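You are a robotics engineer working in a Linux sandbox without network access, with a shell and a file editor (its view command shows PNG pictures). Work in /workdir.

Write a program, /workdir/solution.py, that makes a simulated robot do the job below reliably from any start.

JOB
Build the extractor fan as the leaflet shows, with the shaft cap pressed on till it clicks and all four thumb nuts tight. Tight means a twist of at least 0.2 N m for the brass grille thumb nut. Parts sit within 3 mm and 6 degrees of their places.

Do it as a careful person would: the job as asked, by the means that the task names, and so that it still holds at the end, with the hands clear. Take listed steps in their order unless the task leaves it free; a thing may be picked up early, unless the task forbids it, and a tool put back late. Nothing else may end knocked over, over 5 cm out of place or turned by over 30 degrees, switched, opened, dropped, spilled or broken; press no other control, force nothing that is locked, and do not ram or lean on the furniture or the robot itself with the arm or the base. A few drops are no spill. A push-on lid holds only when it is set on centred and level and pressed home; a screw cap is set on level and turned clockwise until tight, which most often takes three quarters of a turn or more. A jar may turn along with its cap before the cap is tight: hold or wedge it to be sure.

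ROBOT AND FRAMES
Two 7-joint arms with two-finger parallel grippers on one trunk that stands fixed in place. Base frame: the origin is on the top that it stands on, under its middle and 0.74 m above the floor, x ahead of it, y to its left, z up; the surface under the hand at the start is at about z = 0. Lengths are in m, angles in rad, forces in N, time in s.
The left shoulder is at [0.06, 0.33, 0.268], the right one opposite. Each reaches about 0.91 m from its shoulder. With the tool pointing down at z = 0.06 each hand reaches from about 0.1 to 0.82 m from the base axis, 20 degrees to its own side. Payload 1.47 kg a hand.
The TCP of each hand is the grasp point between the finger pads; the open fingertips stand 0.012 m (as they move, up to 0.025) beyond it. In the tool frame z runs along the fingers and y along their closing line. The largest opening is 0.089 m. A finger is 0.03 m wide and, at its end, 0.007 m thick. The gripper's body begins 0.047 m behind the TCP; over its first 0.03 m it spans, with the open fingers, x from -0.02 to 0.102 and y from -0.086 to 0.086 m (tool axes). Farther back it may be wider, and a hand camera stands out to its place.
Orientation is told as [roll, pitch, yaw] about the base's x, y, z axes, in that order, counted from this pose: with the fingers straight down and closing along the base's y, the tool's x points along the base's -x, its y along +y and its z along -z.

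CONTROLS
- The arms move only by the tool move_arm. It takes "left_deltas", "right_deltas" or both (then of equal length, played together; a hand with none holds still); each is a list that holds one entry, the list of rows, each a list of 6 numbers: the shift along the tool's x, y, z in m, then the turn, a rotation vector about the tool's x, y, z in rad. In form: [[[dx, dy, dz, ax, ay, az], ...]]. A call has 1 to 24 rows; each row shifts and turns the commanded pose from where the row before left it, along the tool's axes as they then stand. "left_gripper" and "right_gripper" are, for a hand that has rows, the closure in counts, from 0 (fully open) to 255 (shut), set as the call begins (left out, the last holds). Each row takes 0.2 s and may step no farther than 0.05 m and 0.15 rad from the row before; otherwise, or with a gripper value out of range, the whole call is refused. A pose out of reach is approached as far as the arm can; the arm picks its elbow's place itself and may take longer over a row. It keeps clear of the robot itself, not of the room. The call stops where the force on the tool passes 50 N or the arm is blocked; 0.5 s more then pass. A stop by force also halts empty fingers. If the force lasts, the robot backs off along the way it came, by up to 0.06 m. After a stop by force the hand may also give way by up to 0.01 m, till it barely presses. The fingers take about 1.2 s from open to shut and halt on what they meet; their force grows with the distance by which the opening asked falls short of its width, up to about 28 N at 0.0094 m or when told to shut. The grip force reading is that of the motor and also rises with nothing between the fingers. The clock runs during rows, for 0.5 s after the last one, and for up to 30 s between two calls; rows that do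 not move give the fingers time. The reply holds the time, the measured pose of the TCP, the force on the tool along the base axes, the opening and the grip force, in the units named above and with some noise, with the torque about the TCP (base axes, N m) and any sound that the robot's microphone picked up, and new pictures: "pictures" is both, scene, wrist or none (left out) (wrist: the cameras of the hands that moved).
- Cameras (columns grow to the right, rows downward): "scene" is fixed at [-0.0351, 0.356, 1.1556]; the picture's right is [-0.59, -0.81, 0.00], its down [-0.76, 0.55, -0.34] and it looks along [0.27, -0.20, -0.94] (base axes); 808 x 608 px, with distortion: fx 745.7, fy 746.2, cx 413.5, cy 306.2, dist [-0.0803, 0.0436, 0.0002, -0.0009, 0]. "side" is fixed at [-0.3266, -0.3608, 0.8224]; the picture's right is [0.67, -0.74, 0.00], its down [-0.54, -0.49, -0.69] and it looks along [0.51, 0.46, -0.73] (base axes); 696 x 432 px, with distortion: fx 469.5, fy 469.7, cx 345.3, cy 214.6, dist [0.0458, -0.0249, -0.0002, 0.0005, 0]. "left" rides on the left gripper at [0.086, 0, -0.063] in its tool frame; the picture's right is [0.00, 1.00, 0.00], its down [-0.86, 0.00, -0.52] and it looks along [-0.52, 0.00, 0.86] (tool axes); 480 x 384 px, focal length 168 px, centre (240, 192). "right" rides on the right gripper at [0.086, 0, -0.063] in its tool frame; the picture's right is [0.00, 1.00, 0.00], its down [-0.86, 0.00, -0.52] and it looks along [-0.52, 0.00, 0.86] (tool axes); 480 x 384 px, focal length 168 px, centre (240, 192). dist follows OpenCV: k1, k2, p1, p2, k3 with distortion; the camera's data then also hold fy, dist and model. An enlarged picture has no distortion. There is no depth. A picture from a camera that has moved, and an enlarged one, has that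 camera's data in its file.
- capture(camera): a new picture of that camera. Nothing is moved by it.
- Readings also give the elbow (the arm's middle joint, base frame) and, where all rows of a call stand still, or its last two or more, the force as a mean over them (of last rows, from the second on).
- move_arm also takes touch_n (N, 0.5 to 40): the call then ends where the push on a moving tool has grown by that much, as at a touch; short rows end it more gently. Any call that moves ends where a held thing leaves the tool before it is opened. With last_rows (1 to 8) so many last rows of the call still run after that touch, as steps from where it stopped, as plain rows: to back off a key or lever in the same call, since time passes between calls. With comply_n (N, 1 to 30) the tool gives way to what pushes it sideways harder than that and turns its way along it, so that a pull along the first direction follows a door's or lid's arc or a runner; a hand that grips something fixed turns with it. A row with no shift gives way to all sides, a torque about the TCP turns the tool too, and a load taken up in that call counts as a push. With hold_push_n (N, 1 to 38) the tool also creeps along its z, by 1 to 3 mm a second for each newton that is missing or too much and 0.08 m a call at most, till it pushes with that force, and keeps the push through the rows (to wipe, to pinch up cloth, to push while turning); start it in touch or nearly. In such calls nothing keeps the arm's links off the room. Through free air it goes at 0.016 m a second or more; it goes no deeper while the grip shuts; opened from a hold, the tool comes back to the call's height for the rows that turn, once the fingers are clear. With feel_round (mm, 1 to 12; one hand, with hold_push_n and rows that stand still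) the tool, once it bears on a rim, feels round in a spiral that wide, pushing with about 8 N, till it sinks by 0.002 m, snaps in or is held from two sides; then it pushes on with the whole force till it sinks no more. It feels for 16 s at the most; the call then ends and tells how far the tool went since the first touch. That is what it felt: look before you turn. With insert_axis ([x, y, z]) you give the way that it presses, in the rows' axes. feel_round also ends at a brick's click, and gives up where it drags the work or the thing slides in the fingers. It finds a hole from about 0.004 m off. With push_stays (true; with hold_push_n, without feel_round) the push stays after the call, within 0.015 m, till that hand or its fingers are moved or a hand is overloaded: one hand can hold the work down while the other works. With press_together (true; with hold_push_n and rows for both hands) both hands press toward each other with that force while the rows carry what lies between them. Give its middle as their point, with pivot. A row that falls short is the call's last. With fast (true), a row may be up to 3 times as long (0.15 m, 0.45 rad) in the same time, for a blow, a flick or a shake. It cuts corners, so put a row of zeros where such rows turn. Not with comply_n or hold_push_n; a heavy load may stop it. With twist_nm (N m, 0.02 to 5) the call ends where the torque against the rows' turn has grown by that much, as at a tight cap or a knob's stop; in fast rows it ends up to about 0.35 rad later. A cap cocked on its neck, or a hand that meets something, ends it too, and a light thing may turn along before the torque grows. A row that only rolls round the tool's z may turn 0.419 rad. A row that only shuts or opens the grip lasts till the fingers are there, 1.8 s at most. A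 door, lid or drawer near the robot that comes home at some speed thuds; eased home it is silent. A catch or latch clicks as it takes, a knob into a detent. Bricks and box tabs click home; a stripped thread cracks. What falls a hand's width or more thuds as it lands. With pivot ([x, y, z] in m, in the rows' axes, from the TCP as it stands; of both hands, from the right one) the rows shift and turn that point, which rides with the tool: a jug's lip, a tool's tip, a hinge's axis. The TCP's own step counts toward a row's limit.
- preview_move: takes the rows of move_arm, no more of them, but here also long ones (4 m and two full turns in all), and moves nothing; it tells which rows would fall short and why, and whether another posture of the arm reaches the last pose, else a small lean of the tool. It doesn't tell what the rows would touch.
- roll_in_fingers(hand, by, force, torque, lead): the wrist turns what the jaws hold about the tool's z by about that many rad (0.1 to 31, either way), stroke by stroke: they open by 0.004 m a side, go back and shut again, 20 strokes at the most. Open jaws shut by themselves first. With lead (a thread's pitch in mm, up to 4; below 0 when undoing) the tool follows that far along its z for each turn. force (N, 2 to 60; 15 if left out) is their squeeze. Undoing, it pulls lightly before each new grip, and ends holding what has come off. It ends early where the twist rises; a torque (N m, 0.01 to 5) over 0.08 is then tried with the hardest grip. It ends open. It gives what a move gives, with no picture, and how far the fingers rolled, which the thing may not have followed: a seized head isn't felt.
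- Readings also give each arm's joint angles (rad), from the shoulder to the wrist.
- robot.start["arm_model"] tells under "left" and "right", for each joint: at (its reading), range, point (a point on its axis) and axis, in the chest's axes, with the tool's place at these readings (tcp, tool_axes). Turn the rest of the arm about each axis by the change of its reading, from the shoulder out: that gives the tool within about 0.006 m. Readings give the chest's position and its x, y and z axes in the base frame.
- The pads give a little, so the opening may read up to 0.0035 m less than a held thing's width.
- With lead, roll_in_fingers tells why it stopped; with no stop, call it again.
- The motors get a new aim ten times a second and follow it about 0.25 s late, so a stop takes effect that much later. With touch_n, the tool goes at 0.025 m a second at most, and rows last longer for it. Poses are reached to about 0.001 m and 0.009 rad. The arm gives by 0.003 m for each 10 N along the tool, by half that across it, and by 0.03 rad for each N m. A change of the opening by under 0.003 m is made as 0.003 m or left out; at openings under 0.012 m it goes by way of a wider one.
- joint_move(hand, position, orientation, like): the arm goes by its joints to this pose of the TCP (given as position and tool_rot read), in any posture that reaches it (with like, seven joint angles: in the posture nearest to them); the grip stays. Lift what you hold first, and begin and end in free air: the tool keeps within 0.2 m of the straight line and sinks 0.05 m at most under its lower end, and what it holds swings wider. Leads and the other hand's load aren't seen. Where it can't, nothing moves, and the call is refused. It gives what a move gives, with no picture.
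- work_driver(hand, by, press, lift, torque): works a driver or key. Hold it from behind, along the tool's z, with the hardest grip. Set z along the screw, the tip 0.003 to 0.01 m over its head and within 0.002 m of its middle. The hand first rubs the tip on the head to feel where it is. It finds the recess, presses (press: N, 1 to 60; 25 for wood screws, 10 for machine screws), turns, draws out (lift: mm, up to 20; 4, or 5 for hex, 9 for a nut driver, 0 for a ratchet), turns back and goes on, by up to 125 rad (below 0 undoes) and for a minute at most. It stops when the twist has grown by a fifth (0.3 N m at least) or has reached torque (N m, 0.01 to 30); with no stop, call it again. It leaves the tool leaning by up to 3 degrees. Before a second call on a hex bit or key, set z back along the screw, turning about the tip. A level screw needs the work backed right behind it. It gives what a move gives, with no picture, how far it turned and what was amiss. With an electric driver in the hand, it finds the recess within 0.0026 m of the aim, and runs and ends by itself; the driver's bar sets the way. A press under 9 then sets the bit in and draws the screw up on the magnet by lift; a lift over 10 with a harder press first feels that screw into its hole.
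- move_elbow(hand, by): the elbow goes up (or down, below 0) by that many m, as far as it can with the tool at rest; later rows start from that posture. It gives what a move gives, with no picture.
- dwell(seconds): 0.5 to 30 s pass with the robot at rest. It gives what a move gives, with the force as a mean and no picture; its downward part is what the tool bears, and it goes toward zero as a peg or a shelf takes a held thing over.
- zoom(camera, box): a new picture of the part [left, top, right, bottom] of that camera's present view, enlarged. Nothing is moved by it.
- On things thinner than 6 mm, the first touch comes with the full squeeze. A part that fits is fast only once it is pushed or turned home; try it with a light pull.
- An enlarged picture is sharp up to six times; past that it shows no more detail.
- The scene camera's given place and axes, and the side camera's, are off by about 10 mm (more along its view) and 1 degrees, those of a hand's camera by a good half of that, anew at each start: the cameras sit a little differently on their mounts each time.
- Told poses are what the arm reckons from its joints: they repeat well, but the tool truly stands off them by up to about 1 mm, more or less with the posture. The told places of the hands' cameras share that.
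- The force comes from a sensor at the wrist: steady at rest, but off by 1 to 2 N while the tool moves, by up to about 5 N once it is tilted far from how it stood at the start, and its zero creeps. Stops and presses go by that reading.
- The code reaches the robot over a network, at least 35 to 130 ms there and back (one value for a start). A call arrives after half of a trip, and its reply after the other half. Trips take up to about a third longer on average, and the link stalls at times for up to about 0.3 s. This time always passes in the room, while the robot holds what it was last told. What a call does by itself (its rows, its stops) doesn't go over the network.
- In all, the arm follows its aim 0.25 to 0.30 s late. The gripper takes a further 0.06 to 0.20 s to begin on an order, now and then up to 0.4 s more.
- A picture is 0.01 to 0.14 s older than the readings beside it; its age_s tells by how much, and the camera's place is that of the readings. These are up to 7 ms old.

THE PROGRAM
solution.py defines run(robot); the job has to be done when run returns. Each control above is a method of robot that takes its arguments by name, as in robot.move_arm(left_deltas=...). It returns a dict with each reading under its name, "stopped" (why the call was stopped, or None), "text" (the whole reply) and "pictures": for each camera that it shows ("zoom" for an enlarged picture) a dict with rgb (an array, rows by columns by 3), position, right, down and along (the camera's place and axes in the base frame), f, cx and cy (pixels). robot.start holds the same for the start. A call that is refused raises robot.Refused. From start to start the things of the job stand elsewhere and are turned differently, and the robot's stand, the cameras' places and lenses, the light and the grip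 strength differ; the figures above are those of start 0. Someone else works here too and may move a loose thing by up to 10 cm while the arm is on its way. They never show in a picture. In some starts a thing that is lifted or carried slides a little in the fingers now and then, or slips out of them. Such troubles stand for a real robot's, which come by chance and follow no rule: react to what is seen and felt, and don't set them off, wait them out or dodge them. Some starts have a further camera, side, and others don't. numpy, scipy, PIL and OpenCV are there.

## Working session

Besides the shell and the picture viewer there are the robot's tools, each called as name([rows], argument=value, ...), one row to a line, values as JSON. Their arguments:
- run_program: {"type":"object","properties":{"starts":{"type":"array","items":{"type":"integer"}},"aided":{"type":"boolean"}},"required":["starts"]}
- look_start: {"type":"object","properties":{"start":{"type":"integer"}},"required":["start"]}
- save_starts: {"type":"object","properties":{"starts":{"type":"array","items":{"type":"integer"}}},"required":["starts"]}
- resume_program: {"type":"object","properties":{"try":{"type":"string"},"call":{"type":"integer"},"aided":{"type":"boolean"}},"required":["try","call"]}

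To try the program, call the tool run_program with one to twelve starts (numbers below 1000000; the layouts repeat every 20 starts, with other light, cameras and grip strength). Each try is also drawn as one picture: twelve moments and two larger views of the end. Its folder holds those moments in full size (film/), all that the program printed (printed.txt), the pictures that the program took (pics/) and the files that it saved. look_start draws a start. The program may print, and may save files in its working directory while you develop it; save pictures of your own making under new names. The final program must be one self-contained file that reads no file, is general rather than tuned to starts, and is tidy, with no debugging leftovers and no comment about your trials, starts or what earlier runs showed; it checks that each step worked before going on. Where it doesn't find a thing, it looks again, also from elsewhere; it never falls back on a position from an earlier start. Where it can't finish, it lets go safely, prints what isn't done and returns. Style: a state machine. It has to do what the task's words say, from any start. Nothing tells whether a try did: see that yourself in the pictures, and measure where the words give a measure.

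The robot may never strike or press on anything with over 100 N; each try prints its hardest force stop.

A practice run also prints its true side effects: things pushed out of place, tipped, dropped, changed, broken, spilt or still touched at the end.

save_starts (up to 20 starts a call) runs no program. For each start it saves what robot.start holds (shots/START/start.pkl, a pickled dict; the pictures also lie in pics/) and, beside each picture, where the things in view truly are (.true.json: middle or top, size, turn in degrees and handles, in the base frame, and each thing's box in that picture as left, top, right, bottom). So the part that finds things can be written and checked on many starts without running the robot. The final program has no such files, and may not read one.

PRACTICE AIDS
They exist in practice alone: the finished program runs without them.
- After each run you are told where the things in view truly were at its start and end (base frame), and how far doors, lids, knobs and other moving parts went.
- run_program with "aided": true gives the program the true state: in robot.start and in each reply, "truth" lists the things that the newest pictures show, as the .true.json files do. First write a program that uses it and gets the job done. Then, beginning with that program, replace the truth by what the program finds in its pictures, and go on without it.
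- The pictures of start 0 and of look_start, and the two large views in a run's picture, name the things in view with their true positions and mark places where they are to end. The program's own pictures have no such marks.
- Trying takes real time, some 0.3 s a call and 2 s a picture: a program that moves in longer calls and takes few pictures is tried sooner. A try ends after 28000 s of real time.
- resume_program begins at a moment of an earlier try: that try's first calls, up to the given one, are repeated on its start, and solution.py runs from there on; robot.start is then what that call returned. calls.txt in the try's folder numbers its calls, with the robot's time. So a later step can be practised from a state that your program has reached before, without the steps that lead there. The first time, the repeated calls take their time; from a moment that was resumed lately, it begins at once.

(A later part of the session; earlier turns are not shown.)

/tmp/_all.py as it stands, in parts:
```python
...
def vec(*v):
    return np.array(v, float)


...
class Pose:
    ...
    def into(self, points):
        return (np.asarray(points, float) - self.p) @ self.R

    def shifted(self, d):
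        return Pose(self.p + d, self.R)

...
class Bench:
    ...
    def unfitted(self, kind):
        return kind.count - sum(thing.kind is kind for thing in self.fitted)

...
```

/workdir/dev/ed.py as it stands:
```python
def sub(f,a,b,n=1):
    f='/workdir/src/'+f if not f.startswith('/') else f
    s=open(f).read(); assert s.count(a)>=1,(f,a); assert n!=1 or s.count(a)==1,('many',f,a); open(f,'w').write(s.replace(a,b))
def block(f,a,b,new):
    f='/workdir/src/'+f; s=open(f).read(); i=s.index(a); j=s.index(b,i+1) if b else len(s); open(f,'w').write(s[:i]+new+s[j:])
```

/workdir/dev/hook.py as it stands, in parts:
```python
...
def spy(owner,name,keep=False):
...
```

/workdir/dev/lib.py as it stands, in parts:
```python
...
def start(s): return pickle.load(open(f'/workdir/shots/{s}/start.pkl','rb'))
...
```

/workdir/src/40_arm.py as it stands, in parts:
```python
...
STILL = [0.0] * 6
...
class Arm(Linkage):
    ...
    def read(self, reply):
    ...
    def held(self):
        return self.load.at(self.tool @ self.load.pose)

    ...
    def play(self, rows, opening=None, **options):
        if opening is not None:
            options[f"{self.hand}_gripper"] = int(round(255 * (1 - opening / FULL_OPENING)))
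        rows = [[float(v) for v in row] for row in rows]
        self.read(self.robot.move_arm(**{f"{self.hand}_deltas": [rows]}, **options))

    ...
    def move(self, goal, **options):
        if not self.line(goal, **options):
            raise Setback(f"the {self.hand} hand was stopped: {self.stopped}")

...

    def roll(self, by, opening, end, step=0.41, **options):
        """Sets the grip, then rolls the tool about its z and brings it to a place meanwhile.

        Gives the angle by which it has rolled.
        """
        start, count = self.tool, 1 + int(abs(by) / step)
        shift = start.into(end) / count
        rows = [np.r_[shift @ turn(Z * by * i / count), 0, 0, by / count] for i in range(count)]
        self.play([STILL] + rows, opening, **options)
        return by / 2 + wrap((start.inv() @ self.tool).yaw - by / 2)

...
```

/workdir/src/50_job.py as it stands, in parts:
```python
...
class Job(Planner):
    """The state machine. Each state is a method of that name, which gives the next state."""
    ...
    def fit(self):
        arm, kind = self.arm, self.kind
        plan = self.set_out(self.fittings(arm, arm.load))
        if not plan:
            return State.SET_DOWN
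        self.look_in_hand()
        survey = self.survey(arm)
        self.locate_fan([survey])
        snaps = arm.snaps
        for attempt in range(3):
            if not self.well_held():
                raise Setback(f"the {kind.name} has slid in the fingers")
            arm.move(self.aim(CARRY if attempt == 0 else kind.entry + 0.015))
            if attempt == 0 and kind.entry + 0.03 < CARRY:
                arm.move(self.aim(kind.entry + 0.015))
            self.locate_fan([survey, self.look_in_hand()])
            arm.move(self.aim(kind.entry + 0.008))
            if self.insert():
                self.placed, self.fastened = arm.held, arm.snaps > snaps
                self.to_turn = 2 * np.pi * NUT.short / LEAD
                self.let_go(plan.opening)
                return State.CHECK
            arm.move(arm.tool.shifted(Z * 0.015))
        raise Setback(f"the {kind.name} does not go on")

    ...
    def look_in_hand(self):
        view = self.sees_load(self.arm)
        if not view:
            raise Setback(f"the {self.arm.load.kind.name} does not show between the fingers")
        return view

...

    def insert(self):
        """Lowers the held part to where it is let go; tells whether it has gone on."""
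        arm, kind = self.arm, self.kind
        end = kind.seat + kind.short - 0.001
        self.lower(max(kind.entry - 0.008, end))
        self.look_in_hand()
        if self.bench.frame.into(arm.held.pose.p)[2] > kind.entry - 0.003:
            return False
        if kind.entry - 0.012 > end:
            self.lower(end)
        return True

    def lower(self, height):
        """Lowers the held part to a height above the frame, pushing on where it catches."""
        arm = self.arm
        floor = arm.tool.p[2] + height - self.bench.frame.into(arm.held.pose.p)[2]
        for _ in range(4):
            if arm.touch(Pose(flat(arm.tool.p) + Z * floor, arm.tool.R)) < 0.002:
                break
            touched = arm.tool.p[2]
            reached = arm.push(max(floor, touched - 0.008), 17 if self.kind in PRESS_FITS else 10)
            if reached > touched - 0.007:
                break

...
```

```bash
cd /workdir && cat > /tmp/e1.py <<'E'
exec(open('/workdir/dev/ed.py').read())
sub('40_arm.py','''    def roll(self, by''','''    def feel(self):
        """Feels round for the way in under a held part, and pushes it on lightly."""
        self.play([STILL] * 2, feel_round=5, hold_push_n=10, insert_axis=(-Z @ self.tool.R).tolist())

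    def roll(self, by''')
block('50_job.py','    def insert(self):','    def lower(self','''    def height(self):
        """The held part's height above the frame."""
        return self.bench.frame.into(self.arm.held.pose.p)[2]

    def insert(self, by_feel):
        """Lowers the held part to where it is let go; tells whether it has gone on."""
        def is_on():
            self.look_in_hand()
            return self.height() < kind.entry - 0.003

        kind = self.kind
        end = kind.seat + kind.short - 0.001
        self.lower(max(kind.entry - 0.008, end))
        if by_feel and self.height() > kind.entry - 0.003:
            self.arm.feel()
        if not is_on():
            return False
        if self.height() > end + 0.004:
            self.lower(end)
        return True

''')
sub('50_job.py','height - self.bench.frame.into(arm.held.pose.p)[2]','height - self.height()')
sub('50_job.py','if self.insert():','if self.insert(attempt > 0):')
sub('50_job.py','''            arm.move(arm.tool.shifted(Z * 0.015))
''','''            arm.move(arm.tool.shifted(Z * (kind.entry + 0.015 - self.height())))
''')
E
python /tmp/e1.py && cat dev/drive.py && cat > dev/force.py <<'E'
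# dev: spoil the aim for some parts, to try the feeling
_aim=Job.aim
def aim(self,h):
    p=_aim(self,h); k=self.kind
    if int(self.robot.start['left_position'][0]*1e4)%3==0 and k.count>1 and self.bench.unfitted(k)==3: p=p.shifted(vec(0.0025,0.0015,0))
    return p
Job.aim=aim
spy(Arm,'feel')
E
dev/mk.sh dev/hook.py dev/force.py dev/drive.py && python -c "import solution"
```

```text
spy(None,'fit_held',True)
_rc=recognise
def recognise(v,k,seed):
    r=_rc(v,k,seed); who=sys._getframe(1).f_code.co_name
    if r or who=='refit': L('  recognise',k.name,seed,short(r),vs(r.thing) if r else '')
    if r or who=='refit' or k.colour not in('black','cream'): rec('recognise',(v,k,seed),r)
    return r
for _n in ('see_on_fan','refit'): spy(Scout,_n)
for _n in ('push','touch','roll','twist'): spy(Arm,_n)
_TRUTH=[[]]; _NOW=[0]; _N=[0]
_NAMES={'flap':'flap','motor':'motor','impeller':'impeller','grille':'fan grille','grommet':'grommet','sleeve':'sleeve','cap':'cap','nut':'nut'}
def vs(t):
    T=[x for x in _TRUTH[0] if _NAMES[t.kind.name] in x['name']]
    if not T: return 'no truth'
    x=min(T,key=lambda x:norm(t.middle-x['centre']))
    return f"err{((t.middle-x['centre'])*1000).round(1)} tilt {np.degrees(t.pose.tilt):.0f}/{x['tilt']}"
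class _Robot:
    def __init__(s,r): s.r=r; s.start=r.start; s.Refused=r.Refused
    def __getattr__(s,n):
        f=getattr(s.r,n)
        def g(**k):
            _N[0]+=1
            try: r=f(**k)
            except s.Refused as e: L('    REFUSED',n,str(e)[:200],{a:b for a,b in k.items() if 'deltas' not in a}); raise
            _NOW[0]=r.get('time',_NOW[0])
            if r.get('pictures') and 'truth' in r: _TRUTH[0]=r['truth']
            if n in('move_arm','joint_move'):
                h=k.get('hand') or ('left' if 'left_deltas' in k else 'right')
                extra=[l[:110] for l in r['text'].split('\n') if not l.startswith(('left_','right_','chest','time','head','left joints allow','right joints allow'))]
                L(f'    #{_N[0]} {_NOW[0]}',n[:2],h[0],r[h+'_position'],r[h+'_tool_rot'],'F',r[h+'_wrist_force'],'T',r[h+'_torque'][2],'w',r[h+'_width'],'q',np.round(r[h+'_joint angles'],1).tolist() if n[0]=='j' else '',*extra)
            return r
        return g
_fe=fit_edges; _KEEP=[None]
def fit_edges(views,guess,free,reach):
    r=_fe(views,guess,free,reach); who=sys._getframe(1).f_code.co_name
    if who=='<genexpr>': who=sys._getframe(2).f_code.co_name
    if who in('grip','locate_fan','see_on_fan'):
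        L('  fit',who,short(r),'moved',((r.thing.middle-guess.middle)*1000).round(1),vs(r.thing) if guess.kind else ''); rec(who,(views,guess,free,reach),r)
    return r
class Job(Job):
    def sees_load(self,arm):
        old=arm.load.pose; r=super().sees_load(arm); new=arm.load.pose
        L('  in hand',bool(r),((new.p-old.p)*1000).round(1),np.degrees(turn_of(new.R@old.R.T)).round(1),vs(arm.held)); return r
def _wrap(n):
    f=getattr(Job,n)
    def g(self):
        L(f'== {n} {self.kind and self.kind.name} t={_NOW[0]} call={_N[0]}')
        try: r=f(self)
        except Exception as e: L('!! ',repr(e)); raise
        if n in('find','approach') and self.pick:
            p=self.pick; L('  pick',p.arm.hand,short(p.thing),'pitch',round(angle(p.load.pose.axis,-Z),2),'pinch',(p.load.pose.out(Z*p.thing.kind.pinch)*1000).round(1),p.direct)
        if n=='next_part': rec('state',self.bench.frame,self.bench.loose,self.bench.fitted,self.bench.fixtures[5:],[(a.mount,a.gains) for a in self.arms])
        return r
    setattr(Job,n,g)
for _s in State:
    if _s is not State.DONE: _wrap(_s.name.lower())
_print=print
def print(*a): L('PRINT',*a); _print(f'[{_NOW[0]:.0f}]',*[str(x)[:110] for x in a])
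def run(robot):
    try: Job(_Robot(robot)).run()
    except Exception: L(traceback.format_exc()); _print(traceback.format_exc()[-700:])
    _print('real',round(time.time()-_T0),'sim',_NOW[0])
```

run_program(starts=[60,61,62,64,65,66,68,69,71,72,76,77], aided=true)

```text
start 60: the program ran to its end; ended at 1337 s after 992 calls; force stops 0; side effects: none; picture: runs/021_start60/film.png
truly, at the start (base frame, m): red draft flap middle [0.405, 0.37, 0.02], turned -90.0 degrees; fan motor middle [0.399, 0.61, 0.045], turned -29.0 degrees; yellow impeller middle [0.41, 0.06, 0.022], turned -90.0 degrees; white fan grille middle [0.38, -0.09, 0.019], turned -90.0 degrees; rubber grommet middle [0.302, 0.359, 0.015], turned -55.0 degrees; cream spacer sleeve middle [0.26, 0.44, 0.045], turned -90.0 degrees; rubber grommet middle [0.101, 0.087, 0.006], turned -125.0 degrees; cream spacer sleeve middle [0.19, 0.44, 0.045], turned -90.0 degrees; rubber grommet middle [0.461, 0.268, 0.015], turned 124.0 degrees; cream spacer sleeve middle [0.26, -0.02, 0.045], turned -90.0 degrees; rubber grommet middle [0.148, 0.084, 0.015], turned 80.0 degrees; cream spacer sleeve middle [0.19, -0.02, 0.045], turned -90.0 degrees; green shaft cap middle [0.193, -0.29, 0.008], turned 93.0 degrees; brass grille thumb nut middle [0.048, 0.534, 0.007], turned -87.0 degrees; brass grille thumb nut middle [0.107, 0.478, 0.007], turned 152.0 degrees; brass grille thumb nut middle [0.237, -0.068, 0.016], turned -54.0 degrees
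truly, at the end (base frame, m): red draft flap middle [0.281, 0.21, 0.03], turned -91.0 degrees; fan motor middle [0.281, 0.21, 0.082], turned -1.0 degrees; yellow impeller middle [0.281, 0.21, 0.1], turned -91.0 degrees; white fan grille middle [0.28, 0.211, 0.143], turned -91.0 degrees; rubber grommet middle [0.222, 0.154, 0.051], turned -39.0 degrees; cream spacer sleeve middle [0.224, 0.269, 0.097], turned 142.0 degrees; rubber grommet middle [0.223, 0.269, 0.051], turned -151.0 degrees; cream spacer sleeve middle [0.337, 0.151, 0.097], turned -89.0 degrees; rubber grommet middle [0.338, 0.152, 0.051], turned 143.0 degrees; cream spacer sleeve middle [0.339, 0.268, 0.097], turned -89.0 degrees; rubber grommet middle [0.34, 0.267, 0.051], turned 73.0 degrees; cream spacer sleeve middle [0.222, 0.153, 0.097], turned -89.0 degrees; green shaft cap middle [0.281, 0.21, 0.121], turned 92.0 degrees; brass grille thumb nut middle [0.223, 0.269, 0.147], turned 115.0 degrees; brass grille thumb nut middle [0.107, 0.478, 0.007], turned 152.0 degrees; brass grille thumb nut middle [0.339, 0.268, 0.145], turned -75.0 degrees
[396] FIT: the left arm was stopped on its way: stopped (left hand): the held thing left the tool; the commanded pos
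[422] GRIP: the left hand was stopped: stopped in row 5 (left hand): the held thing left the tool; the commanded pos
[688] FIT: the left hand was stopped: the pose is out of its reach
[1287] SCREW: the nut does not get tight
[1291] SCREW: there is no way to get at the nut
[1297] SCREW: there is no way to get at the nut
[1303] SCREW: there is no way to get at the nut
[1310] SCREW: there is no way to get at the nut
[1316] SCREW: there is no way to get at the nut
[1322] SCREW: there is no way to get at the nut
[1328] SCREW: there is no way to get at the nut
[1336] Not fitted: nut x2
real 3195 sim 1336.5

start 61: the program ran to its end; ended at 1509 s after 1042 calls; force stops 0; side effects: none; picture: runs/021_start61/film.png
truly, at the start (base frame, m): red draft flap middle [0.405, 0.37, 0.02], turned -90.0 degrees; fan motor middle [0.465, 0.524, 0.047], turned -105.0 degrees; yellow impeller middle [0.41, 0.06, 0.022], turned -90.0 degrees; white fan grille middle [0.389, -0.127, 0.019], turned -74.0 degrees; rubber grommet middle [0.31, 0.42, 0.015], turned 83.0 degrees; cream spacer sleeve middle [0.26, 0.44, 0.045], turned -90.0 degrees; rubber grommet middle [0.211, 0.402, 0.015], turned -69.0 degrees; cream spacer sleeve middle [0.19, 0.44, 0.045], turned -90.0 degrees; rubber grommet middle [0.271, 0.389, 0.015], turned 132.0 degrees; cream spacer sleeve middle [0.26, -0.02, 0.045], turned -90.0 degrees; rubber grommet middle [0.254, 0.014, 0.015], turned 112.0 degrees; cream spacer sleeve middle [0.19, -0.02, 0.045], turned -90.0 degrees; green shaft cap middle [0.224, -0.213, 0.008], turned -180.0 degrees; brass grille thumb nut middle [0.131, 0.449, 0.007], turned -13.0 degrees; brass grille thumb nut middle [0.222, -0.163, 0.016], turned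 133.0 degrees; brass grille thumb nut middle [0.057, -0.219, 0.007], turned 135.0 degrees
truly, at the end (base frame, m): red draft flap middle [0.28, 0.21, 0.03], turned -90.0 degrees; fan motor middle [0.28, 0.21, 0.082], turned -90.0 degrees; yellow impeller middle [0.28, 0.209, 0.1], turned -82.0 degrees; white fan grille middle [0.28, 0.21, 0.143], turned -91.0 degrees; rubber grommet middle [0.339, 0.268, 0.051], turned 90.0 degrees; cream spacer sleeve middle [0.223, 0.268, 0.097], turned -95.0 degrees; rubber grommet middle [0.338, 0.152, 0.051], turned -69.0 degrees; cream spacer sleeve middle [0.337, 0.152, 0.097], turned -93.0 degrees; rubber grommet middle [0.222, 0.153, 0.051], turned 120.0 degrees; cream spacer sleeve middle [0.339, 0.268, 0.097], turned -93.0 degrees; rubber grommet middle [0.223, 0.268, 0.051], turned -157.0 degrees; cream spacer sleeve middle [0.221, 0.153, 0.097], turned -94.0 degrees; green shaft cap middle [0.28, 0.21, 0.121], turned 178.0 degrees; brass grille thumb nut middle [0.338, 0.268, 0.145], turned -79.0 degrees; brass grille thumb nut middle [0.338, 0.152, 0.145], turned 2.0 degrees; brass grille thumb nut middle [0.222, 0.152, 0.145], turned 128.0 degrees
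[288] FIT: the left hand was stopped: the pose is out of its reach
[323] FIT: the left hand was stopped: the pose is out of its reach
[360] FIT: the left hand was stopped: the pose is out of its reach
[418] FIT: the left hand was stopped: the pose is out of its reach
[452] FIT: the left hand was stopped: the pose is out of its reach
[1509] The fan is built.
real 3620 sim 1508.8

start 62: the program ran to its end; ended at 1310 s after 857 calls; force stops 0; side effects: none; picture: runs/021_start62/film.png
truly, at the start (base frame, m): red draft flap middle [0.455, 0.22, 0.02], turned -90.0 degrees; fan motor middle [0.337, 0.449, 0.047], turned -114.0 degrees; yellow impeller middle [0.473, -0.139, 0.022], turned 97.0 degrees; white fan grille middle [0.463, -0.319, 0.019], turned -20.0 degrees; rubber grommet middle [0.326, 0.26, 0.015], turned 105.0 degrees; cream spacer sleeve middle [0.31, 0.29, 0.045], turned -90.0 degrees; rubber grommet middle [0.196, 0.267, 0.015], turned 121.0 degrees; cream spacer sleeve middle [0.24, 0.29, 0.045], turned -90.0 degrees; rubber grommet middle [0.366, -0.074, 0.015], turned 149.0 degrees; cream spacer sleeve middle [0.31, -0.17, 0.045], turned -90.0 degrees; rubber grommet middle [0.137, 0.223, 0.006], turned 113.0 degrees; cream spacer sleeve middle [0.24, -0.17, 0.045], turned -90.0 degrees; green shaft cap middle [0.293, -0.325, 0.017], turned 61.0 degrees; brass grille thumb nut middle [0.239, 0.325, 0.016], turned 176.0 degrees; brass grille thumb nut middle [0.208, 0.429, 0.016], turned 72.0 degrees; brass grille thumb nut middle [0.293, -0.286, 0.016], turned 5.0 degrees
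truly, at the end (base frame, m): red draft flap middle [0.331, 0.06, 0.03], turned -90.0 degrees; fan motor middle [0.331, 0.061, 0.082], turned -90.0 degrees; yellow impeller middle [0.331, 0.061, 0.1], turned 95.0 degrees; white fan grille middle [0.33, 0.06, 0.143], turned 0.0 degrees; rubber grommet middle [0.272, 0.003, 0.051], turned 88.0 degrees; cream spacer sleeve middle [0.272, 0.119, 0.097], turned -94.0 degrees; rubber grommet middle [0.273, 0.118, 0.051], turned 116.0 degrees; cream spacer sleeve middle [0.388, 0.002, 0.097], turned -104.0 degrees; rubber grommet middle [0.389, 0.118, 0.051], turned 166.0 degrees; cream spacer sleeve middle [0.389, 0.118, 0.097], turned -89.0 degrees; rubber grommet middle [0.388, 0.002, 0.051], turned 122.0 degrees; cream spacer sleeve middle [0.272, 0.003, 0.097], turned -90.0 degrees; green shaft cap middle [0.331, 0.061, 0.121], turned 61.0 degrees; brass grille thumb nut middle [0.273, 0.145, 0.021], turned 42.0 degrees; brass grille thumb nut middle [0.272, 0.118, 0.145], turned 62.0 degrees; brass grille thumb nut middle [0.388, 0.118, 0.145], turned -10.0 degrees
[322] GRIP: the right hand was stopped: the pose is out of its reach
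[783] GRIP: the right hand was stopped: stopped in row 5 (right hand): the held thing left the tool; the commanded p
[1085] FIT: the right arm was stopped on its way: stopped (right hand): the held thing left the tool; the commanded p
[1211] FIND: there is no way to take the nut
[1225] FIND: there is no way to take the nut
[1235] FIND: there is no way to take the nut
[1246] FIND: there is no way to take the nut
[1256] FIND: there is no way to take the nut
[1266] FIND: there is no way to take the nut
[1277] FIND: there is no way to take the nut
[1299] FIND: there is no way to take the nut
[1310] Not fitted: nut x1
real 3221 sim 1310.1

start 64: the program ran to its end; ended at 1185 s after 823 calls; force stops 0; side effects: none; picture: runs/021_start64/film.png
truly, at the start (base frame, m): red draft flap middle [0.455, 0.22, 0.02], turned -90.0 degrees; fan motor middle [0.477, 0.437, 0.047], turned -35.0 degrees; yellow impeller middle [0.46, -0.09, 0.022], turned -90.0 degrees; white fan grille middle [0.474, -0.243, 0.019], turned -93.0 degrees; rubber grommet middle [0.379, 0.22, 0.015], turned -11.0 degrees; cream spacer sleeve middle [0.31, 0.29, 0.045], turned -90.0 degrees; rubber grommet middle [0.09, 0.171, 0.006], turned -76.0 degrees; cream spacer sleeve middle [0.24, 0.29, 0.045], turned -90.0 degrees; rubber grommet middle [0.376, -0.125, 0.015], turned -157.0 degrees; cream spacer sleeve middle [0.31, -0.17, 0.045], turned -90.0 degrees; rubber grommet middle [0.141, -0.138, 0.006], turned -122.0 degrees; cream spacer sleeve middle [0.24, -0.17, 0.045], turned -90.0 degrees; green shaft cap middle [0.284, -0.373, 0.009], turned 5.0 degrees; brass grille thumb nut middle [0.31, 0.328, 0.016], turned -74.0 degrees; brass grille thumb nut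 middle [0.215, 0.399, 0.016], turned 96.0 degrees; brass grille thumb nut middle [0.268, -0.39, 0.007], turned -122.0 degrees
truly, at the end (base frame, m): red draft flap middle [0.332, 0.058, 0.03], turned -90.0 degrees; fan motor middle [0.331, 0.06, 0.082], turned 0.0 degrees; yellow impeller middle [0.331, 0.059, 0.1], turned -90.0 degrees; white fan grille middle [0.331, 0.059, 0.143], turned -91.0 degrees; rubber grommet middle [0.273, 0.001, 0.051], turned -6.0 degrees; cream spacer sleeve middle [0.273, 0.117, 0.097], turned -93.0 degrees; rubber grommet middle [0.389, 0.0, 0.051], turned -75.0 degrees; cream spacer sleeve middle [0.388, 0.0, 0.097], turned -94.0 degrees; rubber grommet middle [0.39, 0.117, 0.051], turned -158.0 degrees; cream spacer sleeve middle [0.389, 0.116, 0.097], turned -93.0 degrees; rubber grommet middle [0.273, 0.117, 0.051], turned -148.0 degrees; cream spacer sleeve middle [0.273, 0.001, 0.097], turned -92.0 degrees; green shaft cap middle [0.331, 0.06, 0.121], turned 141.0 degrees; brass grille thumb nut middle [0.273, 0.117, 0.145], turned -94.0 degrees; brass grille thumb nut middle [0.389, 0.001, 0.145], turned 79.0 degrees; brass grille thumb nut middle [0.389, 0.117, 0.145], turned -147.0 degrees
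[1185] The fan is built.
real 2987 sim 1185.2

start 65: the program ran to its end; ended at 3395 s after 2297 calls; force stops 0; side effects: none; picture: runs/021_start65/film.png
truly, at the start (base frame, m): red draft flap middle [0.455, 0.27, 0.02], turned -90.0 degrees; fan motor middle [0.537, 0.415, 0.045], turned 17.0 degrees; yellow impeller middle [0.46, -0.04, 0.022], turned -90.0 degrees; white fan grille middle [0.507, -0.199, 0.019], turned -84.0 degrees; rubber grommet middle [0.498, 0.193, 0.015], turned 139.0 degrees; cream spacer sleeve middle [0.31, 0.34, 0.045], turned -90.0 degrees; rubber grommet middle [0.182, 0.251, 0.006], turned -15.0 degrees; cream spacer sleeve middle [0.24, 0.34, 0.045], turned -90.0 degrees; rubber grommet middle [0.342, -0.055, 0.015], turned -70.0 degrees; cream spacer sleeve middle [0.31, -0.12, 0.045], turned -90.0 degrees; rubber grommet middle [0.249, -0.079, 0.015], turned 40.0 degrees; cream spacer sleeve middle [0.24, -0.12, 0.045], turned -90.0 degrees; green shaft cap middle [0.316, -0.33, 0.008], turned 20.0 degrees; brass grille thumb nut middle [0.169, 0.338, 0.007], turned -174.0 degrees; brass grille thumb nut middle [0.312, 0.514, 0.007], turned 149.0 degrees; brass grille thumb nut middle [0.318, -0.262, 0.016], turned 119.0 degrees
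truly, at the end (base frame, m): red draft flap middle [0.332, 0.114, 0.031], turned -91.0 degrees; fan motor middle [0.332, 0.114, 0.084], turned -1.0 degrees; yellow impeller middle [0.332, 0.113, 0.102], turned -69.0 degrees; white fan grille middle [0.331, 0.111, 0.145], turned -91.0 degrees; rubber grommet middle [0.391, 0.172, 0.055], turned 140.0 degrees; cream spacer sleeve middle [0.391, 0.17, 0.1], turned -93.0 degrees; rubber grommet middle [0.389, 0.055, 0.051], turned -23.0 degrees; cream spacer sleeve middle [0.273, 0.057, 0.097], turned -89.0 degrees; rubber grommet middle [0.273, 0.057, 0.051], turned -56.0 degrees; cream spacer sleeve middle [0.275, 0.172, 0.1], turned 13.0 degrees; rubber grommet middle [0.276, 0.174, 0.055], turned 34.0 degrees; cream spacer sleeve middle [0.389, 0.055, 0.097], turned -147.0 degrees; green shaft cap middle [0.332, 0.113, 0.123], turned 165.0 degrees; brass grille thumb nut middle [0.389, 0.053, 0.145], turned 150.0 degrees; brass grille thumb nut middle [0.273, 0.055, 0.145], turned 140.0 degrees; brass grille thumb nut middle [0.391, 0.169, 0.148], turned 31.0 degrees
[375] CHECK: the impeller is not in its place
[439] CHECK: the impeller sits askew
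[520] CHECK: the impeller sits askew
[689] FIT: the right arm was stopped on its way: stopped (right hand): the held thing left the tool; the commanded p
[819] CHECK: the sleeve is not in its place
[1017] CHECK: the sleeve is not in its place
[1189] SET_DOWN: there is no way to put the sleeve down
[1801] SET_DOWN: there is no way to put the sleeve down
[1895] CHECK: the sleeve is not in its place
[2031] CHECK: the sleeve is not in its place
[2249] CHECK: the sleeve is not in its place
[3028] GRIP: the right hand was stopped: the pose is out of its reach
[3192] GRIP: the left hand was stopped: the pose is out of its reach
[3263] GRIP: the left hand was stopped: the pose is out of its reach
[3395] The fan is built.
real 8818 sim 3394.9

start 66: the program ran to its end; ended at 1473 s after 941 calls; force stops 0; side effects: none; picture: runs/021_start66/film.png
truly, at the start (base frame, m): red draft flap middle [0.405, 0.27, 0.02], turned -90.0 degrees; fan motor middle [0.447, 0.445, 0.047], turned -121.0 degrees; yellow impeller middle [0.41, -0.04, 0.022], turned -90.0 degrees; white fan grille middle [0.431, -0.192, 0.019], turned 89.0 degrees; rubber grommet middle [0.312, 0.287, 0.015], turned 163.0 degrees; cream spacer sleeve middle [0.26, 0.34, 0.045], turned -90.0 degrees; rubber grommet middle [0.048, 0.229, 0.006], turned -38.0 degrees; cream spacer sleeve middle [0.19, 0.34, 0.045], turned -90.0 degrees; rubber grommet middle [0.33, -0.092, 0.015], turned 93.0 degrees; cream spacer sleeve middle [0.26, -0.12, 0.045], turned -90.0 degrees; rubber grommet middle [0.146, -0.033, 0.015], turned -14.0 degrees; cream spacer sleeve middle [0.19, -0.12, 0.045], turned -90.0 degrees; green shaft cap middle [0.266, -0.321, 0.009], turned -1.0 degrees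; brass grille thumb nut middle [0.229, 0.458, 0.016], turned -118.0 degrees; brass grille thumb nut middle [0.18, 0.481, 0.016], turned 21.0 degrees; brass grille thumb nut middle [0.26, -0.2, 0.016], turned -90.0 degrees
truly, at the end (base frame, m): red draft flap middle [0.281, 0.11, 0.03], turned -92.0 degrees; fan motor middle [0.28, 0.11, 0.082], turned -91.0 degrees; yellow impeller middle [0.28, 0.11, 0.1], turned -91.0 degrees; white fan grille middle [0.28, 0.11, 0.143], turned 89.0 degrees; rubber grommet middle [0.34, 0.167, 0.051], turned 152.0 degrees; cream spacer sleeve middle [0.221, 0.053, 0.097], turned -112.0 degrees; rubber grommet middle [0.338, 0.051, 0.051], turned 14.0 degrees; cream spacer sleeve middle [0.337, 0.051, 0.097], turned -82.0 degrees; rubber grommet middle [0.224, 0.168, 0.051], turned 101.0 degrees; cream spacer sleeve middle [0.34, 0.167, 0.097], turned -89.0 degrees; rubber grommet middle [0.222, 0.053, 0.051], turned -29.0 degrees; cream spacer sleeve middle [0.224, 0.169, 0.097], turned -90.0 degrees; green shaft cap middle [0.28, 0.11, 0.121], turned -59.0 degrees; brass grille thumb nut middle [0.221, 0.053, 0.145], turned -143.0 degrees; brass grille thumb nut middle [0.224, 0.169, 0.145], turned 1.0 degrees; brass grille thumb nut middle [0.34, 0.167, 0.145], turned -110.0 degrees
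[552] GRIP: the right hand was stopped: stopped in row 1 (right hand): the force on the tool changed by as much as w
[1315] GRIP: the right hand was stopped: the pose is out of its reach
[1472] The fan is built.
real 3631 sim 1472.5

start 68: the program ran to its end; ended at 1763 s after 1116 calls; force stops 0; side effects: none; picture: runs/021_start68/film.png
truly, at the start (base frame, m): red draft flap middle [0.405, 0.27, 0.02], turned -90.0 degrees; fan motor middle [0.421, 0.461, 0.047], turned -25.0 degrees; yellow impeller middle [0.41, -0.04, 0.022], turned -90.0 degrees; white fan grille middle [0.456, -0.22, 0.019], turned 142.0 degrees; rubber grommet middle [0.448, 0.088, 0.015], turned -144.0 degrees; cream spacer sleeve middle [0.26, 0.34, 0.045], turned -90.0 degrees; rubber grommet middle [0.11, 0.215, 0.006], turned 54.0 degrees; cream spacer sleeve middle [0.19, 0.34, 0.045], turned -90.0 degrees; rubber grommet middle [0.338, -0.047, 0.015], turned -87.0 degrees; cream spacer sleeve middle [0.26, -0.12, 0.045], turned -90.0 degrees; rubber grommet middle [0.136, 0.252, 0.009], turned -95.0 degrees; cream spacer sleeve middle [0.19, -0.12, 0.045], turned -90.0 degrees; green shaft cap middle [0.267, -0.317, 0.008], turned 11.0 degrees; brass grille thumb nut middle [0.179, 0.477, 0.016], turned -97.0 degrees; brass grille thumb nut middle [0.105, 0.456, 0.007], turned 110.0 degrees; brass grille thumb nut middle [0.229, -0.155, 0.016], turned 85.0 degrees
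truly, at the end (base frame, m): red draft flap middle [0.28, 0.11, 0.03], turned -90.0 degrees; fan motor middle [0.421, 0.461, 0.047], turned -25.0 degrees; yellow impeller middle [0.41, -0.04, 0.022], turned -90.0 degrees; white fan grille middle [0.456, -0.22, 0.019], turned 143.0 degrees; rubber grommet middle [0.337, 0.168, 0.051], turned -146.0 degrees; cream spacer sleeve middle [0.26, 0.34, 0.045], turned -90.0 degrees; rubber grommet middle [0.221, 0.168, 0.051], turned 8.0 degrees; cream spacer sleeve middle [0.19, 0.34, 0.045], turned -90.0 degrees; rubber grommet middle [0.221, 0.052, 0.051], turned -85.0 degrees; cream spacer sleeve middle [0.26, -0.12, 0.045], turned -90.0 degrees; rubber grommet middle [0.136, 0.252, 0.009], turned -95.0 degrees; cream spacer sleeve middle [0.19, -0.12, 0.045], turned -90.0 degrees; green shaft cap middle [0.267, -0.317, 0.008], turned 11.0 degrees; brass grille thumb nut middle [0.179, 0.477, 0.016], turned -97.0 degrees; brass grille thumb nut middle [0.105, 0.456, 0.007], turned 110.0 degrees; brass grille thumb nut middle [0.229, -0.155, 0.016], turned 85.0 degrees
[292] FIND: there is no way to take the grommet
[1763] Not fitted: grommet x1, motor x1, impeller x1, cap x1, sleeve x4, grille x1, nut x4
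real 2360 sim 1762.8

start 69: the program ran to its end; ended at 1496 s after 1009 calls; force stops 0; side effects: none; picture: runs/021_start69/film.png
truly, at the start (base frame, m): red draft flap middle [0.377, 0.33, 0.02], turned -176.0 degrees; fan motor middle [0.391, 0.47, 0.047], turned 97.0 degrees; yellow impeller middle [0.41, -0.04, 0.022], turned -90.0 degrees; white fan grille middle [0.415, -0.229, 0.019], turned 123.0 degrees; rubber grommet middle [0.464, 0.172, 0.015], turned 177.0 degrees; cream spacer sleeve middle [0.26, 0.34, 0.045], turned -90.0 degrees; rubber grommet middle [0.227, 0.26, 0.015], turned 18.0 degrees; cream spacer sleeve middle [0.19, 0.34, 0.045], turned -90.0 degrees; rubber grommet middle [0.435, 0.057, 0.015], turned 100.0 degrees; cream spacer sleeve middle [0.26, -0.12, 0.045], turned -90.0 degrees; rubber grommet middle [0.1, -0.069, 0.006], turned 27.0 degrees; cream spacer sleeve middle [0.19, -0.12, 0.045], turned -90.0 degrees; green shaft cap middle [0.244, -0.37, 0.008], turned 173.0 degrees; brass grille thumb nut middle [0.199, 0.468, 0.016], turned 107.0 degrees; brass grille thumb nut middle [0.254, 0.435, 0.016], turned 87.0 degrees; brass grille thumb nut middle [0.249, -0.289, 0.012], turned 22.0 degrees
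truly, at the end (base frame, m): red draft flap middle [0.281, 0.11, 0.03], turned -91.0 degrees; fan motor middle [0.281, 0.11, 0.082], turned 89.0 degrees; yellow impeller middle [0.281, 0.11, 0.1], turned -91.0 degrees; white fan grille middle [0.281, 0.11, 0.143], turned 89.0 degrees; rubber grommet middle [0.222, 0.053, 0.051], turned 100.0 degrees; cream spacer sleeve middle [0.222, 0.053, 0.097], turned -92.0 degrees; rubber grommet middle [0.338, 0.051, 0.051], turned 5.0 degrees; cream spacer sleeve middle [0.338, 0.051, 0.097], turned -86.0 degrees; rubber grommet middle [0.34, 0.166, 0.051], turned 100.0 degrees; cream spacer sleeve middle [0.34, 0.167, 0.097], turned -93.0 degrees; rubber grommet middle [0.224, 0.169, 0.051], turned 14.0 degrees; cream spacer sleeve middle [0.224, 0.17, 0.097], turned -91.0 degrees; green shaft cap middle [0.281, 0.11, 0.121], turned 171.0 degrees; brass grille thumb nut middle [0.222, 0.053, 0.145], turned 93.0 degrees; brass grille thumb nut middle [0.34, 0.167, 0.145], turned 63.0 degrees; brass grille thumb nut middle [0.224, 0.169, 0.145], turned 65.0 degrees
[1496] The fan is built.
real 3905 sim 1495.6

start 71: the program ran to its end; ended at 1499 s after 1028 calls; force stops 0; side effects: none; picture: runs/021_start71/film.png
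truly, at the start (base frame, m): red draft flap middle [0.405, 0.17, 0.02], turned -90.0 degrees; fan motor middle [0.446, 0.318, 0.047], turned 180.0 degrees; yellow impeller middle [0.41, -0.14, 0.022], turned -90.0 degrees; white fan grille middle [0.42, -0.346, 0.019], turned 105.0 degrees; rubber grommet middle [0.334, 0.158, 0.015], turned -164.0 degrees; cream spacer sleeve middle [0.26, 0.24, 0.045], turned -90.0 degrees; rubber grommet middle [0.055, 0.16, 0.006], turned -172.0 degrees; cream spacer sleeve middle [0.19, 0.24, 0.045], turned -90.0 degrees; rubber grommet middle [0.304, -0.201, 0.015], turned 123.0 degrees; cream spacer sleeve middle [0.26, -0.22, 0.045], turned -90.0 degrees; rubber grommet middle [0.232, -0.125, 0.015], turned -47.0 degrees; cream spacer sleeve middle [0.19, -0.22, 0.045], turned -90.0 degrees; green shaft cap middle [0.267, -0.393, 0.008], turned 173.0 degrees; brass grille thumb nut middle [0.196, 0.408, 0.011], turned 62.0 degrees; brass grille thumb nut middle [0.101, 0.239, 0.007], turned 93.0 degrees; brass grille thumb nut middle [0.255, -0.338, 0.016], turned -10.0 degrees
truly, at the end (base frame, m): red draft flap middle [0.281, 0.01, 0.03], turned -90.0 degrees; fan motor middle [0.281, 0.009, 0.082], turned 179.0 degrees; yellow impeller middle [0.281, 0.009, 0.1], turned -82.0 degrees; white fan grille middle [0.281, 0.011, 0.143], turned 89.0 degrees; rubber grommet middle [0.339, 0.067, 0.051], turned -141.0 degrees; cream spacer sleeve middle [0.222, -0.047, 0.097], turned -82.0 degrees; rubber grommet middle [0.339, -0.049, 0.051], turned -165.0 degrees; cream spacer sleeve middle [0.338, -0.049, 0.097], turned -89.0 degrees; rubber grommet middle [0.224, 0.068, 0.051], turned 133.0 degrees; cream spacer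 sleeve middle [0.34, 0.067, 0.097], turned -91.0 degrees; rubber grommet middle [0.223, -0.048, 0.051], turned -57.0 degrees; cream spacer sleeve middle [0.224, 0.069, 0.097], turned -87.0 degrees; green shaft cap middle [0.281, 0.009, 0.121], turned 172.0 degrees; brass grille thumb nut middle [0.222, -0.047, 0.145], turned 24.0 degrees; brass grille thumb nut middle [0.224, 0.069, 0.145], turned 72.0 degrees; brass grille thumb nut middle [0.34, 0.067, 0.145], turned -12.0 degrees
[382] FIND: there is no way to take the motor
[1126] GRIP: the left hand was stopped: the pose is out of its reach
[1330] GRIP: the left hand was stopped: the pose is out of its reach
[1499] The fan is built.
real 3808 sim 1498.6

start 72: the program ran to its end; ended at 578 s after 347 calls; force stops 0; side effects: none; picture: runs/021_start72/film.png
truly, at the start (base frame, m): red draft flap middle [0.455, 0.32, 0.02], turned -90.0 degrees; fan motor middle [0.521, 0.504, 0.047], turned -2.0 degrees; yellow impeller middle [0.46, 0.01, 0.022], turned -90.0 degrees; white fan grille middle [0.459, -0.164, 0.019], turned -72.0 degrees; rubber grommet middle [0.374, 0.324, 0.015], turned -94.0 degrees; cream spacer sleeve middle [0.31, 0.39, 0.045], turned -90.0 degrees; rubber grommet middle [0.226, 0.291, 0.015], turned 125.0 degrees; cream spacer sleeve middle [0.24, 0.39, 0.045], turned -90.0 degrees; rubber grommet middle [0.323, -0.027, 0.015], turned -13.0 degrees; cream spacer sleeve middle [0.31, -0.07, 0.045], turned -90.0 degrees; rubber grommet middle [0.101, 0.031, 0.006], turned 91.0 degrees; cream spacer sleeve middle [0.24, -0.07, 0.045], turned -90.0 degrees; green shaft cap middle [0.298, -0.211, 0.017], turned -171.0 degrees; brass grille thumb nut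 middle [0.06, 0.465, 0.007], turned -12.0 degrees; brass grille thumb nut middle [0.186, 0.511, 0.009], turned -24.0 degrees; brass grille thumb nut middle [0.3, -0.124, 0.016], turned 31.0 degrees
truly, at the end (base frame, m): red draft flap middle [0.33, 0.16, 0.03], turned -91.0 degrees; fan motor middle [0.521, 0.504, 0.047], turned -2.0 degrees; yellow impeller middle [0.46, 0.01, 0.022], turned -90.0 degrees; white fan grille middle [0.459, -0.164, 0.019], turned -72.0 degrees; rubber grommet middle [0.389, 0.217, 0.051], turned -108.0 degrees; cream spacer sleeve middle [0.31, 0.39, 0.045], turned -90.0 degrees; rubber grommet middle [0.256, 0.243, 0.015], turned 125.0 degrees; cream spacer sleeve middle [0.24, 0.39, 0.045], turned -90.0 degrees; rubber grommet middle [0.271, 0.103, 0.051], turned -23.0 degrees; cream spacer sleeve middle [0.31, -0.07, 0.045], turned -90.0 degrees; rubber grommet middle [0.273, 0.219, 0.051], turned 54.0 degrees; cream spacer sleeve middle [0.24, -0.07, 0.045], turned -90.0 degrees; green shaft cap middle [0.298, -0.211, 0.017], turned -171.0 degrees; brass grille thumb nut middle [0.06, 0.465, 0.007], turned -12.0 degrees; brass grille thumb nut middle [0.186, 0.511, 0.009], turned -24.0 degrees; brass grille thumb nut middle [0.3, -0.124, 0.016], turned 31.0 degrees
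[316] FIND: there is no way to take the grommet
[334] FIND: there is no way to take the grommet
[368] FIND: there is no way to take the grommet
[401] FIND: there is no way to take the grommet
[436] FIND: there is no way to take the grommet
[471] FIND: there is no way to take the grommet
[503] FIND: there is no way to take the grommet
[541] FIND: there is no way to take the grommet
[578] Not fitted: grommet x1, motor x1, impeller x1, cap x1, sleeve x4, grille x1, nut x4
real 1171 sim 577.7

start 76: the program ran to its end; ended at 1333 s after 966 calls; force stops 0; side effects: none; picture: runs/021_start76/film.png
truly, at the start (base frame, m): red draft flap middle [0.455, 0.32, 0.02], turned -90.0 degrees; fan motor middle [0.534, 0.495, 0.045], turned 131.0 degrees; yellow impeller middle [0.46, 0.01, 0.022], turned -90.0 degrees; white fan grille middle [0.427, -0.176, 0.019], turned -93.0 degrees; rubber grommet middle [0.382, 0.331, 0.015], turned -67.0 degrees; cream spacer sleeve middle [0.31, 0.39, 0.045], turned -90.0 degrees; rubber grommet middle [0.172, 0.04, 0.006], turned 156.0 degrees; cream spacer sleeve middle [0.24, 0.39, 0.045], turned -90.0 degrees; rubber grommet middle [0.315, -0.039, 0.015], turned 71.0 degrees; cream spacer sleeve middle [0.31, -0.07, 0.045], turned -90.0 degrees; rubber grommet middle [0.287, -0.007, 0.015], turned 11.0 degrees; cream spacer sleeve middle [0.24, -0.07, 0.045], turned -90.0 degrees; green shaft cap middle [0.224, -0.318, 0.008], turned -98.0 degrees; brass grille thumb nut middle [0.311, 0.439, 0.016], turned 105.0 degrees; brass grille thumb nut middle [0.224, 0.548, 0.016], turned 26.0 degrees; brass grille thumb nut middle [0.301, -0.197, 0.016], turned 138.0 degrees
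truly, at the end (base frame, m): red draft flap middle [0.33, 0.16, 0.03], turned -92.0 degrees; fan motor middle [0.332, 0.16, 0.082], turned 89.0 degrees; yellow impeller middle [0.332, 0.16, 0.1], turned -91.0 degrees; white fan grille middle [0.331, 0.16, 0.143], turned -91.0 degrees; rubber grommet middle [0.39, 0.216, 0.051], turned -71.0 degrees; cream spacer sleeve middle [0.272, 0.102, 0.097], turned -88.0 degrees; rubber grommet middle [0.274, 0.219, 0.051], turned 159.0 degrees; cream spacer sleeve middle [0.388, 0.101, 0.097], turned -92.0 degrees; rubber grommet middle [0.388, 0.101, 0.051], turned 21.0 degrees; cream spacer sleeve middle [0.39, 0.217, 0.097], turned -90.0 degrees; rubber grommet middle [0.272, 0.102, 0.051], turned 4.0 degrees; cream spacer sleeve middle [0.274, 0.219, 0.097], turned -69.0 degrees; green shaft cap middle [0.332, 0.16, 0.121], turned -100.0 degrees; brass grille thumb nut middle [0.39, 0.217, 0.145], turned 94.0 degrees; brass grille thumb nut middle [0.272, 0.103, 0.145], turned 23.0 degrees; brass grille thumb nut middle [0.274, 0.219, 0.145], turned 139.0 degrees
[1334] The fan is built.
real 3575 sim 1333.5

start 77: the program ran to its end; ended at 3234 s after 1707 calls; force stops 0; side effects: none; picture: runs/021_start77/film.png
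truly, at the start (base frame, m): red draft flap middle [0.405, 0.32, 0.02], turned -90.0 degrees; fan motor middle [0.378, 0.569, 0.043], turned 155.0 degrees; yellow impeller middle [0.41, 0.01, 0.022], turned -90.0 degrees; white fan grille middle [0.424, -0.145, 0.019], turned 175.0 degrees; rubber grommet middle [0.429, 0.095, 0.015], turned 159.0 degrees; cream spacer sleeve middle [0.26, 0.39, 0.045], turned -90.0 degrees; rubber grommet middle [0.167, 0.315, 0.015], turned -20.0 degrees; cream spacer sleeve middle [0.19, 0.39, 0.045], turned -90.0 degrees; rubber grommet middle [0.301, 0.341, 0.015], turned -166.0 degrees; cream spacer sleeve middle [0.26, -0.07, 0.045], turned -90.0 degrees; rubber grommet middle [0.097, 0.016, 0.006], turned 138.0 degrees; cream spacer sleeve middle [0.19, -0.07, 0.045], turned -90.0 degrees; green shaft cap middle [0.238, -0.131, 0.017], turned 2.0 degrees; brass grille thumb nut middle [0.198, 0.534, 0.016], turned -153.0 degrees; brass grille thumb nut middle [0.147, 0.407, 0.016], turned -12.0 degrees; brass grille thumb nut middle [0.239, -0.284, 0.007], turned 66.0 degrees
truly, at the end (base frame, m): red draft flap middle [0.277, 0.161, 0.032], turned -85.0 degrees; fan motor middle [0.278, 0.16, 0.085], turned -176.0 degrees; yellow impeller middle [0.278, 0.159, 0.103], turned -86.0 degrees; white fan grille middle [0.425, -0.146, 0.019], turned 175.0 degrees; rubber grommet middle [0.331, 0.223, 0.054], turned 162.0 degrees; cream spacer sleeve middle [0.217, 0.213, 0.103], turned 90.0 degrees; rubber grommet middle [0.339, 0.107, 0.05], turned 14.0 degrees; cream spacer sleeve middle [0.226, 0.098, 0.099], turned -69.0 degrees; rubber grommet middle [0.224, 0.099, 0.053], turned -101.0 degrees; cream spacer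 sleeve middle [0.333, 0.222, 0.1], turned -81.0 degrees; cream spacer sleeve middle [0.454, 0.052, 0.015], turned -129.0 degrees; green shaft cap middle [0.279, 0.158, 0.124], turned 6.0 degrees; brass grille thumb nut middle [0.199, 0.533, 0.016], turned -153.0 degrees; brass grille thumb nut middle [0.148, 0.406, 0.016], turned -12.0 degrees; brass grille thumb nut middle [0.239, -0.284, 0.007], turned 66.0 degrees; brass grille thumb nut middle [0.161, -0.11, 0.016], turned 43.0 degrees
[348] GRIP: the right hand was stopped: the pose is out of its reach
[383] GRIP: the left hand was stopped: the pose is out of its reach
[522] CHECK: the impeller sits askew
[581] CHECK: the impeller sits askew
[854] CHECK: the sleeve is not in its place
[962] CHECK: the sleeve is not in its place
[1010] GRIP: the left hand was stopped: the pose is out of its reach
[1842] CHECK: the sleeve is not in its place
[1970] CHECK: the sleeve is not in its place
[2738] GRIP: the fingers met something on their way to the sleeve
[2939] GRIP: the fingers did not close on the sleeve
[3135] CHECK: the sleeve is not in its place
[3209] GRIP: the fingers did not close on the sleeve
[3234] Not fitted: sleeve x1, grille x1, nut x4
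real 7430 sim 3233.6
```

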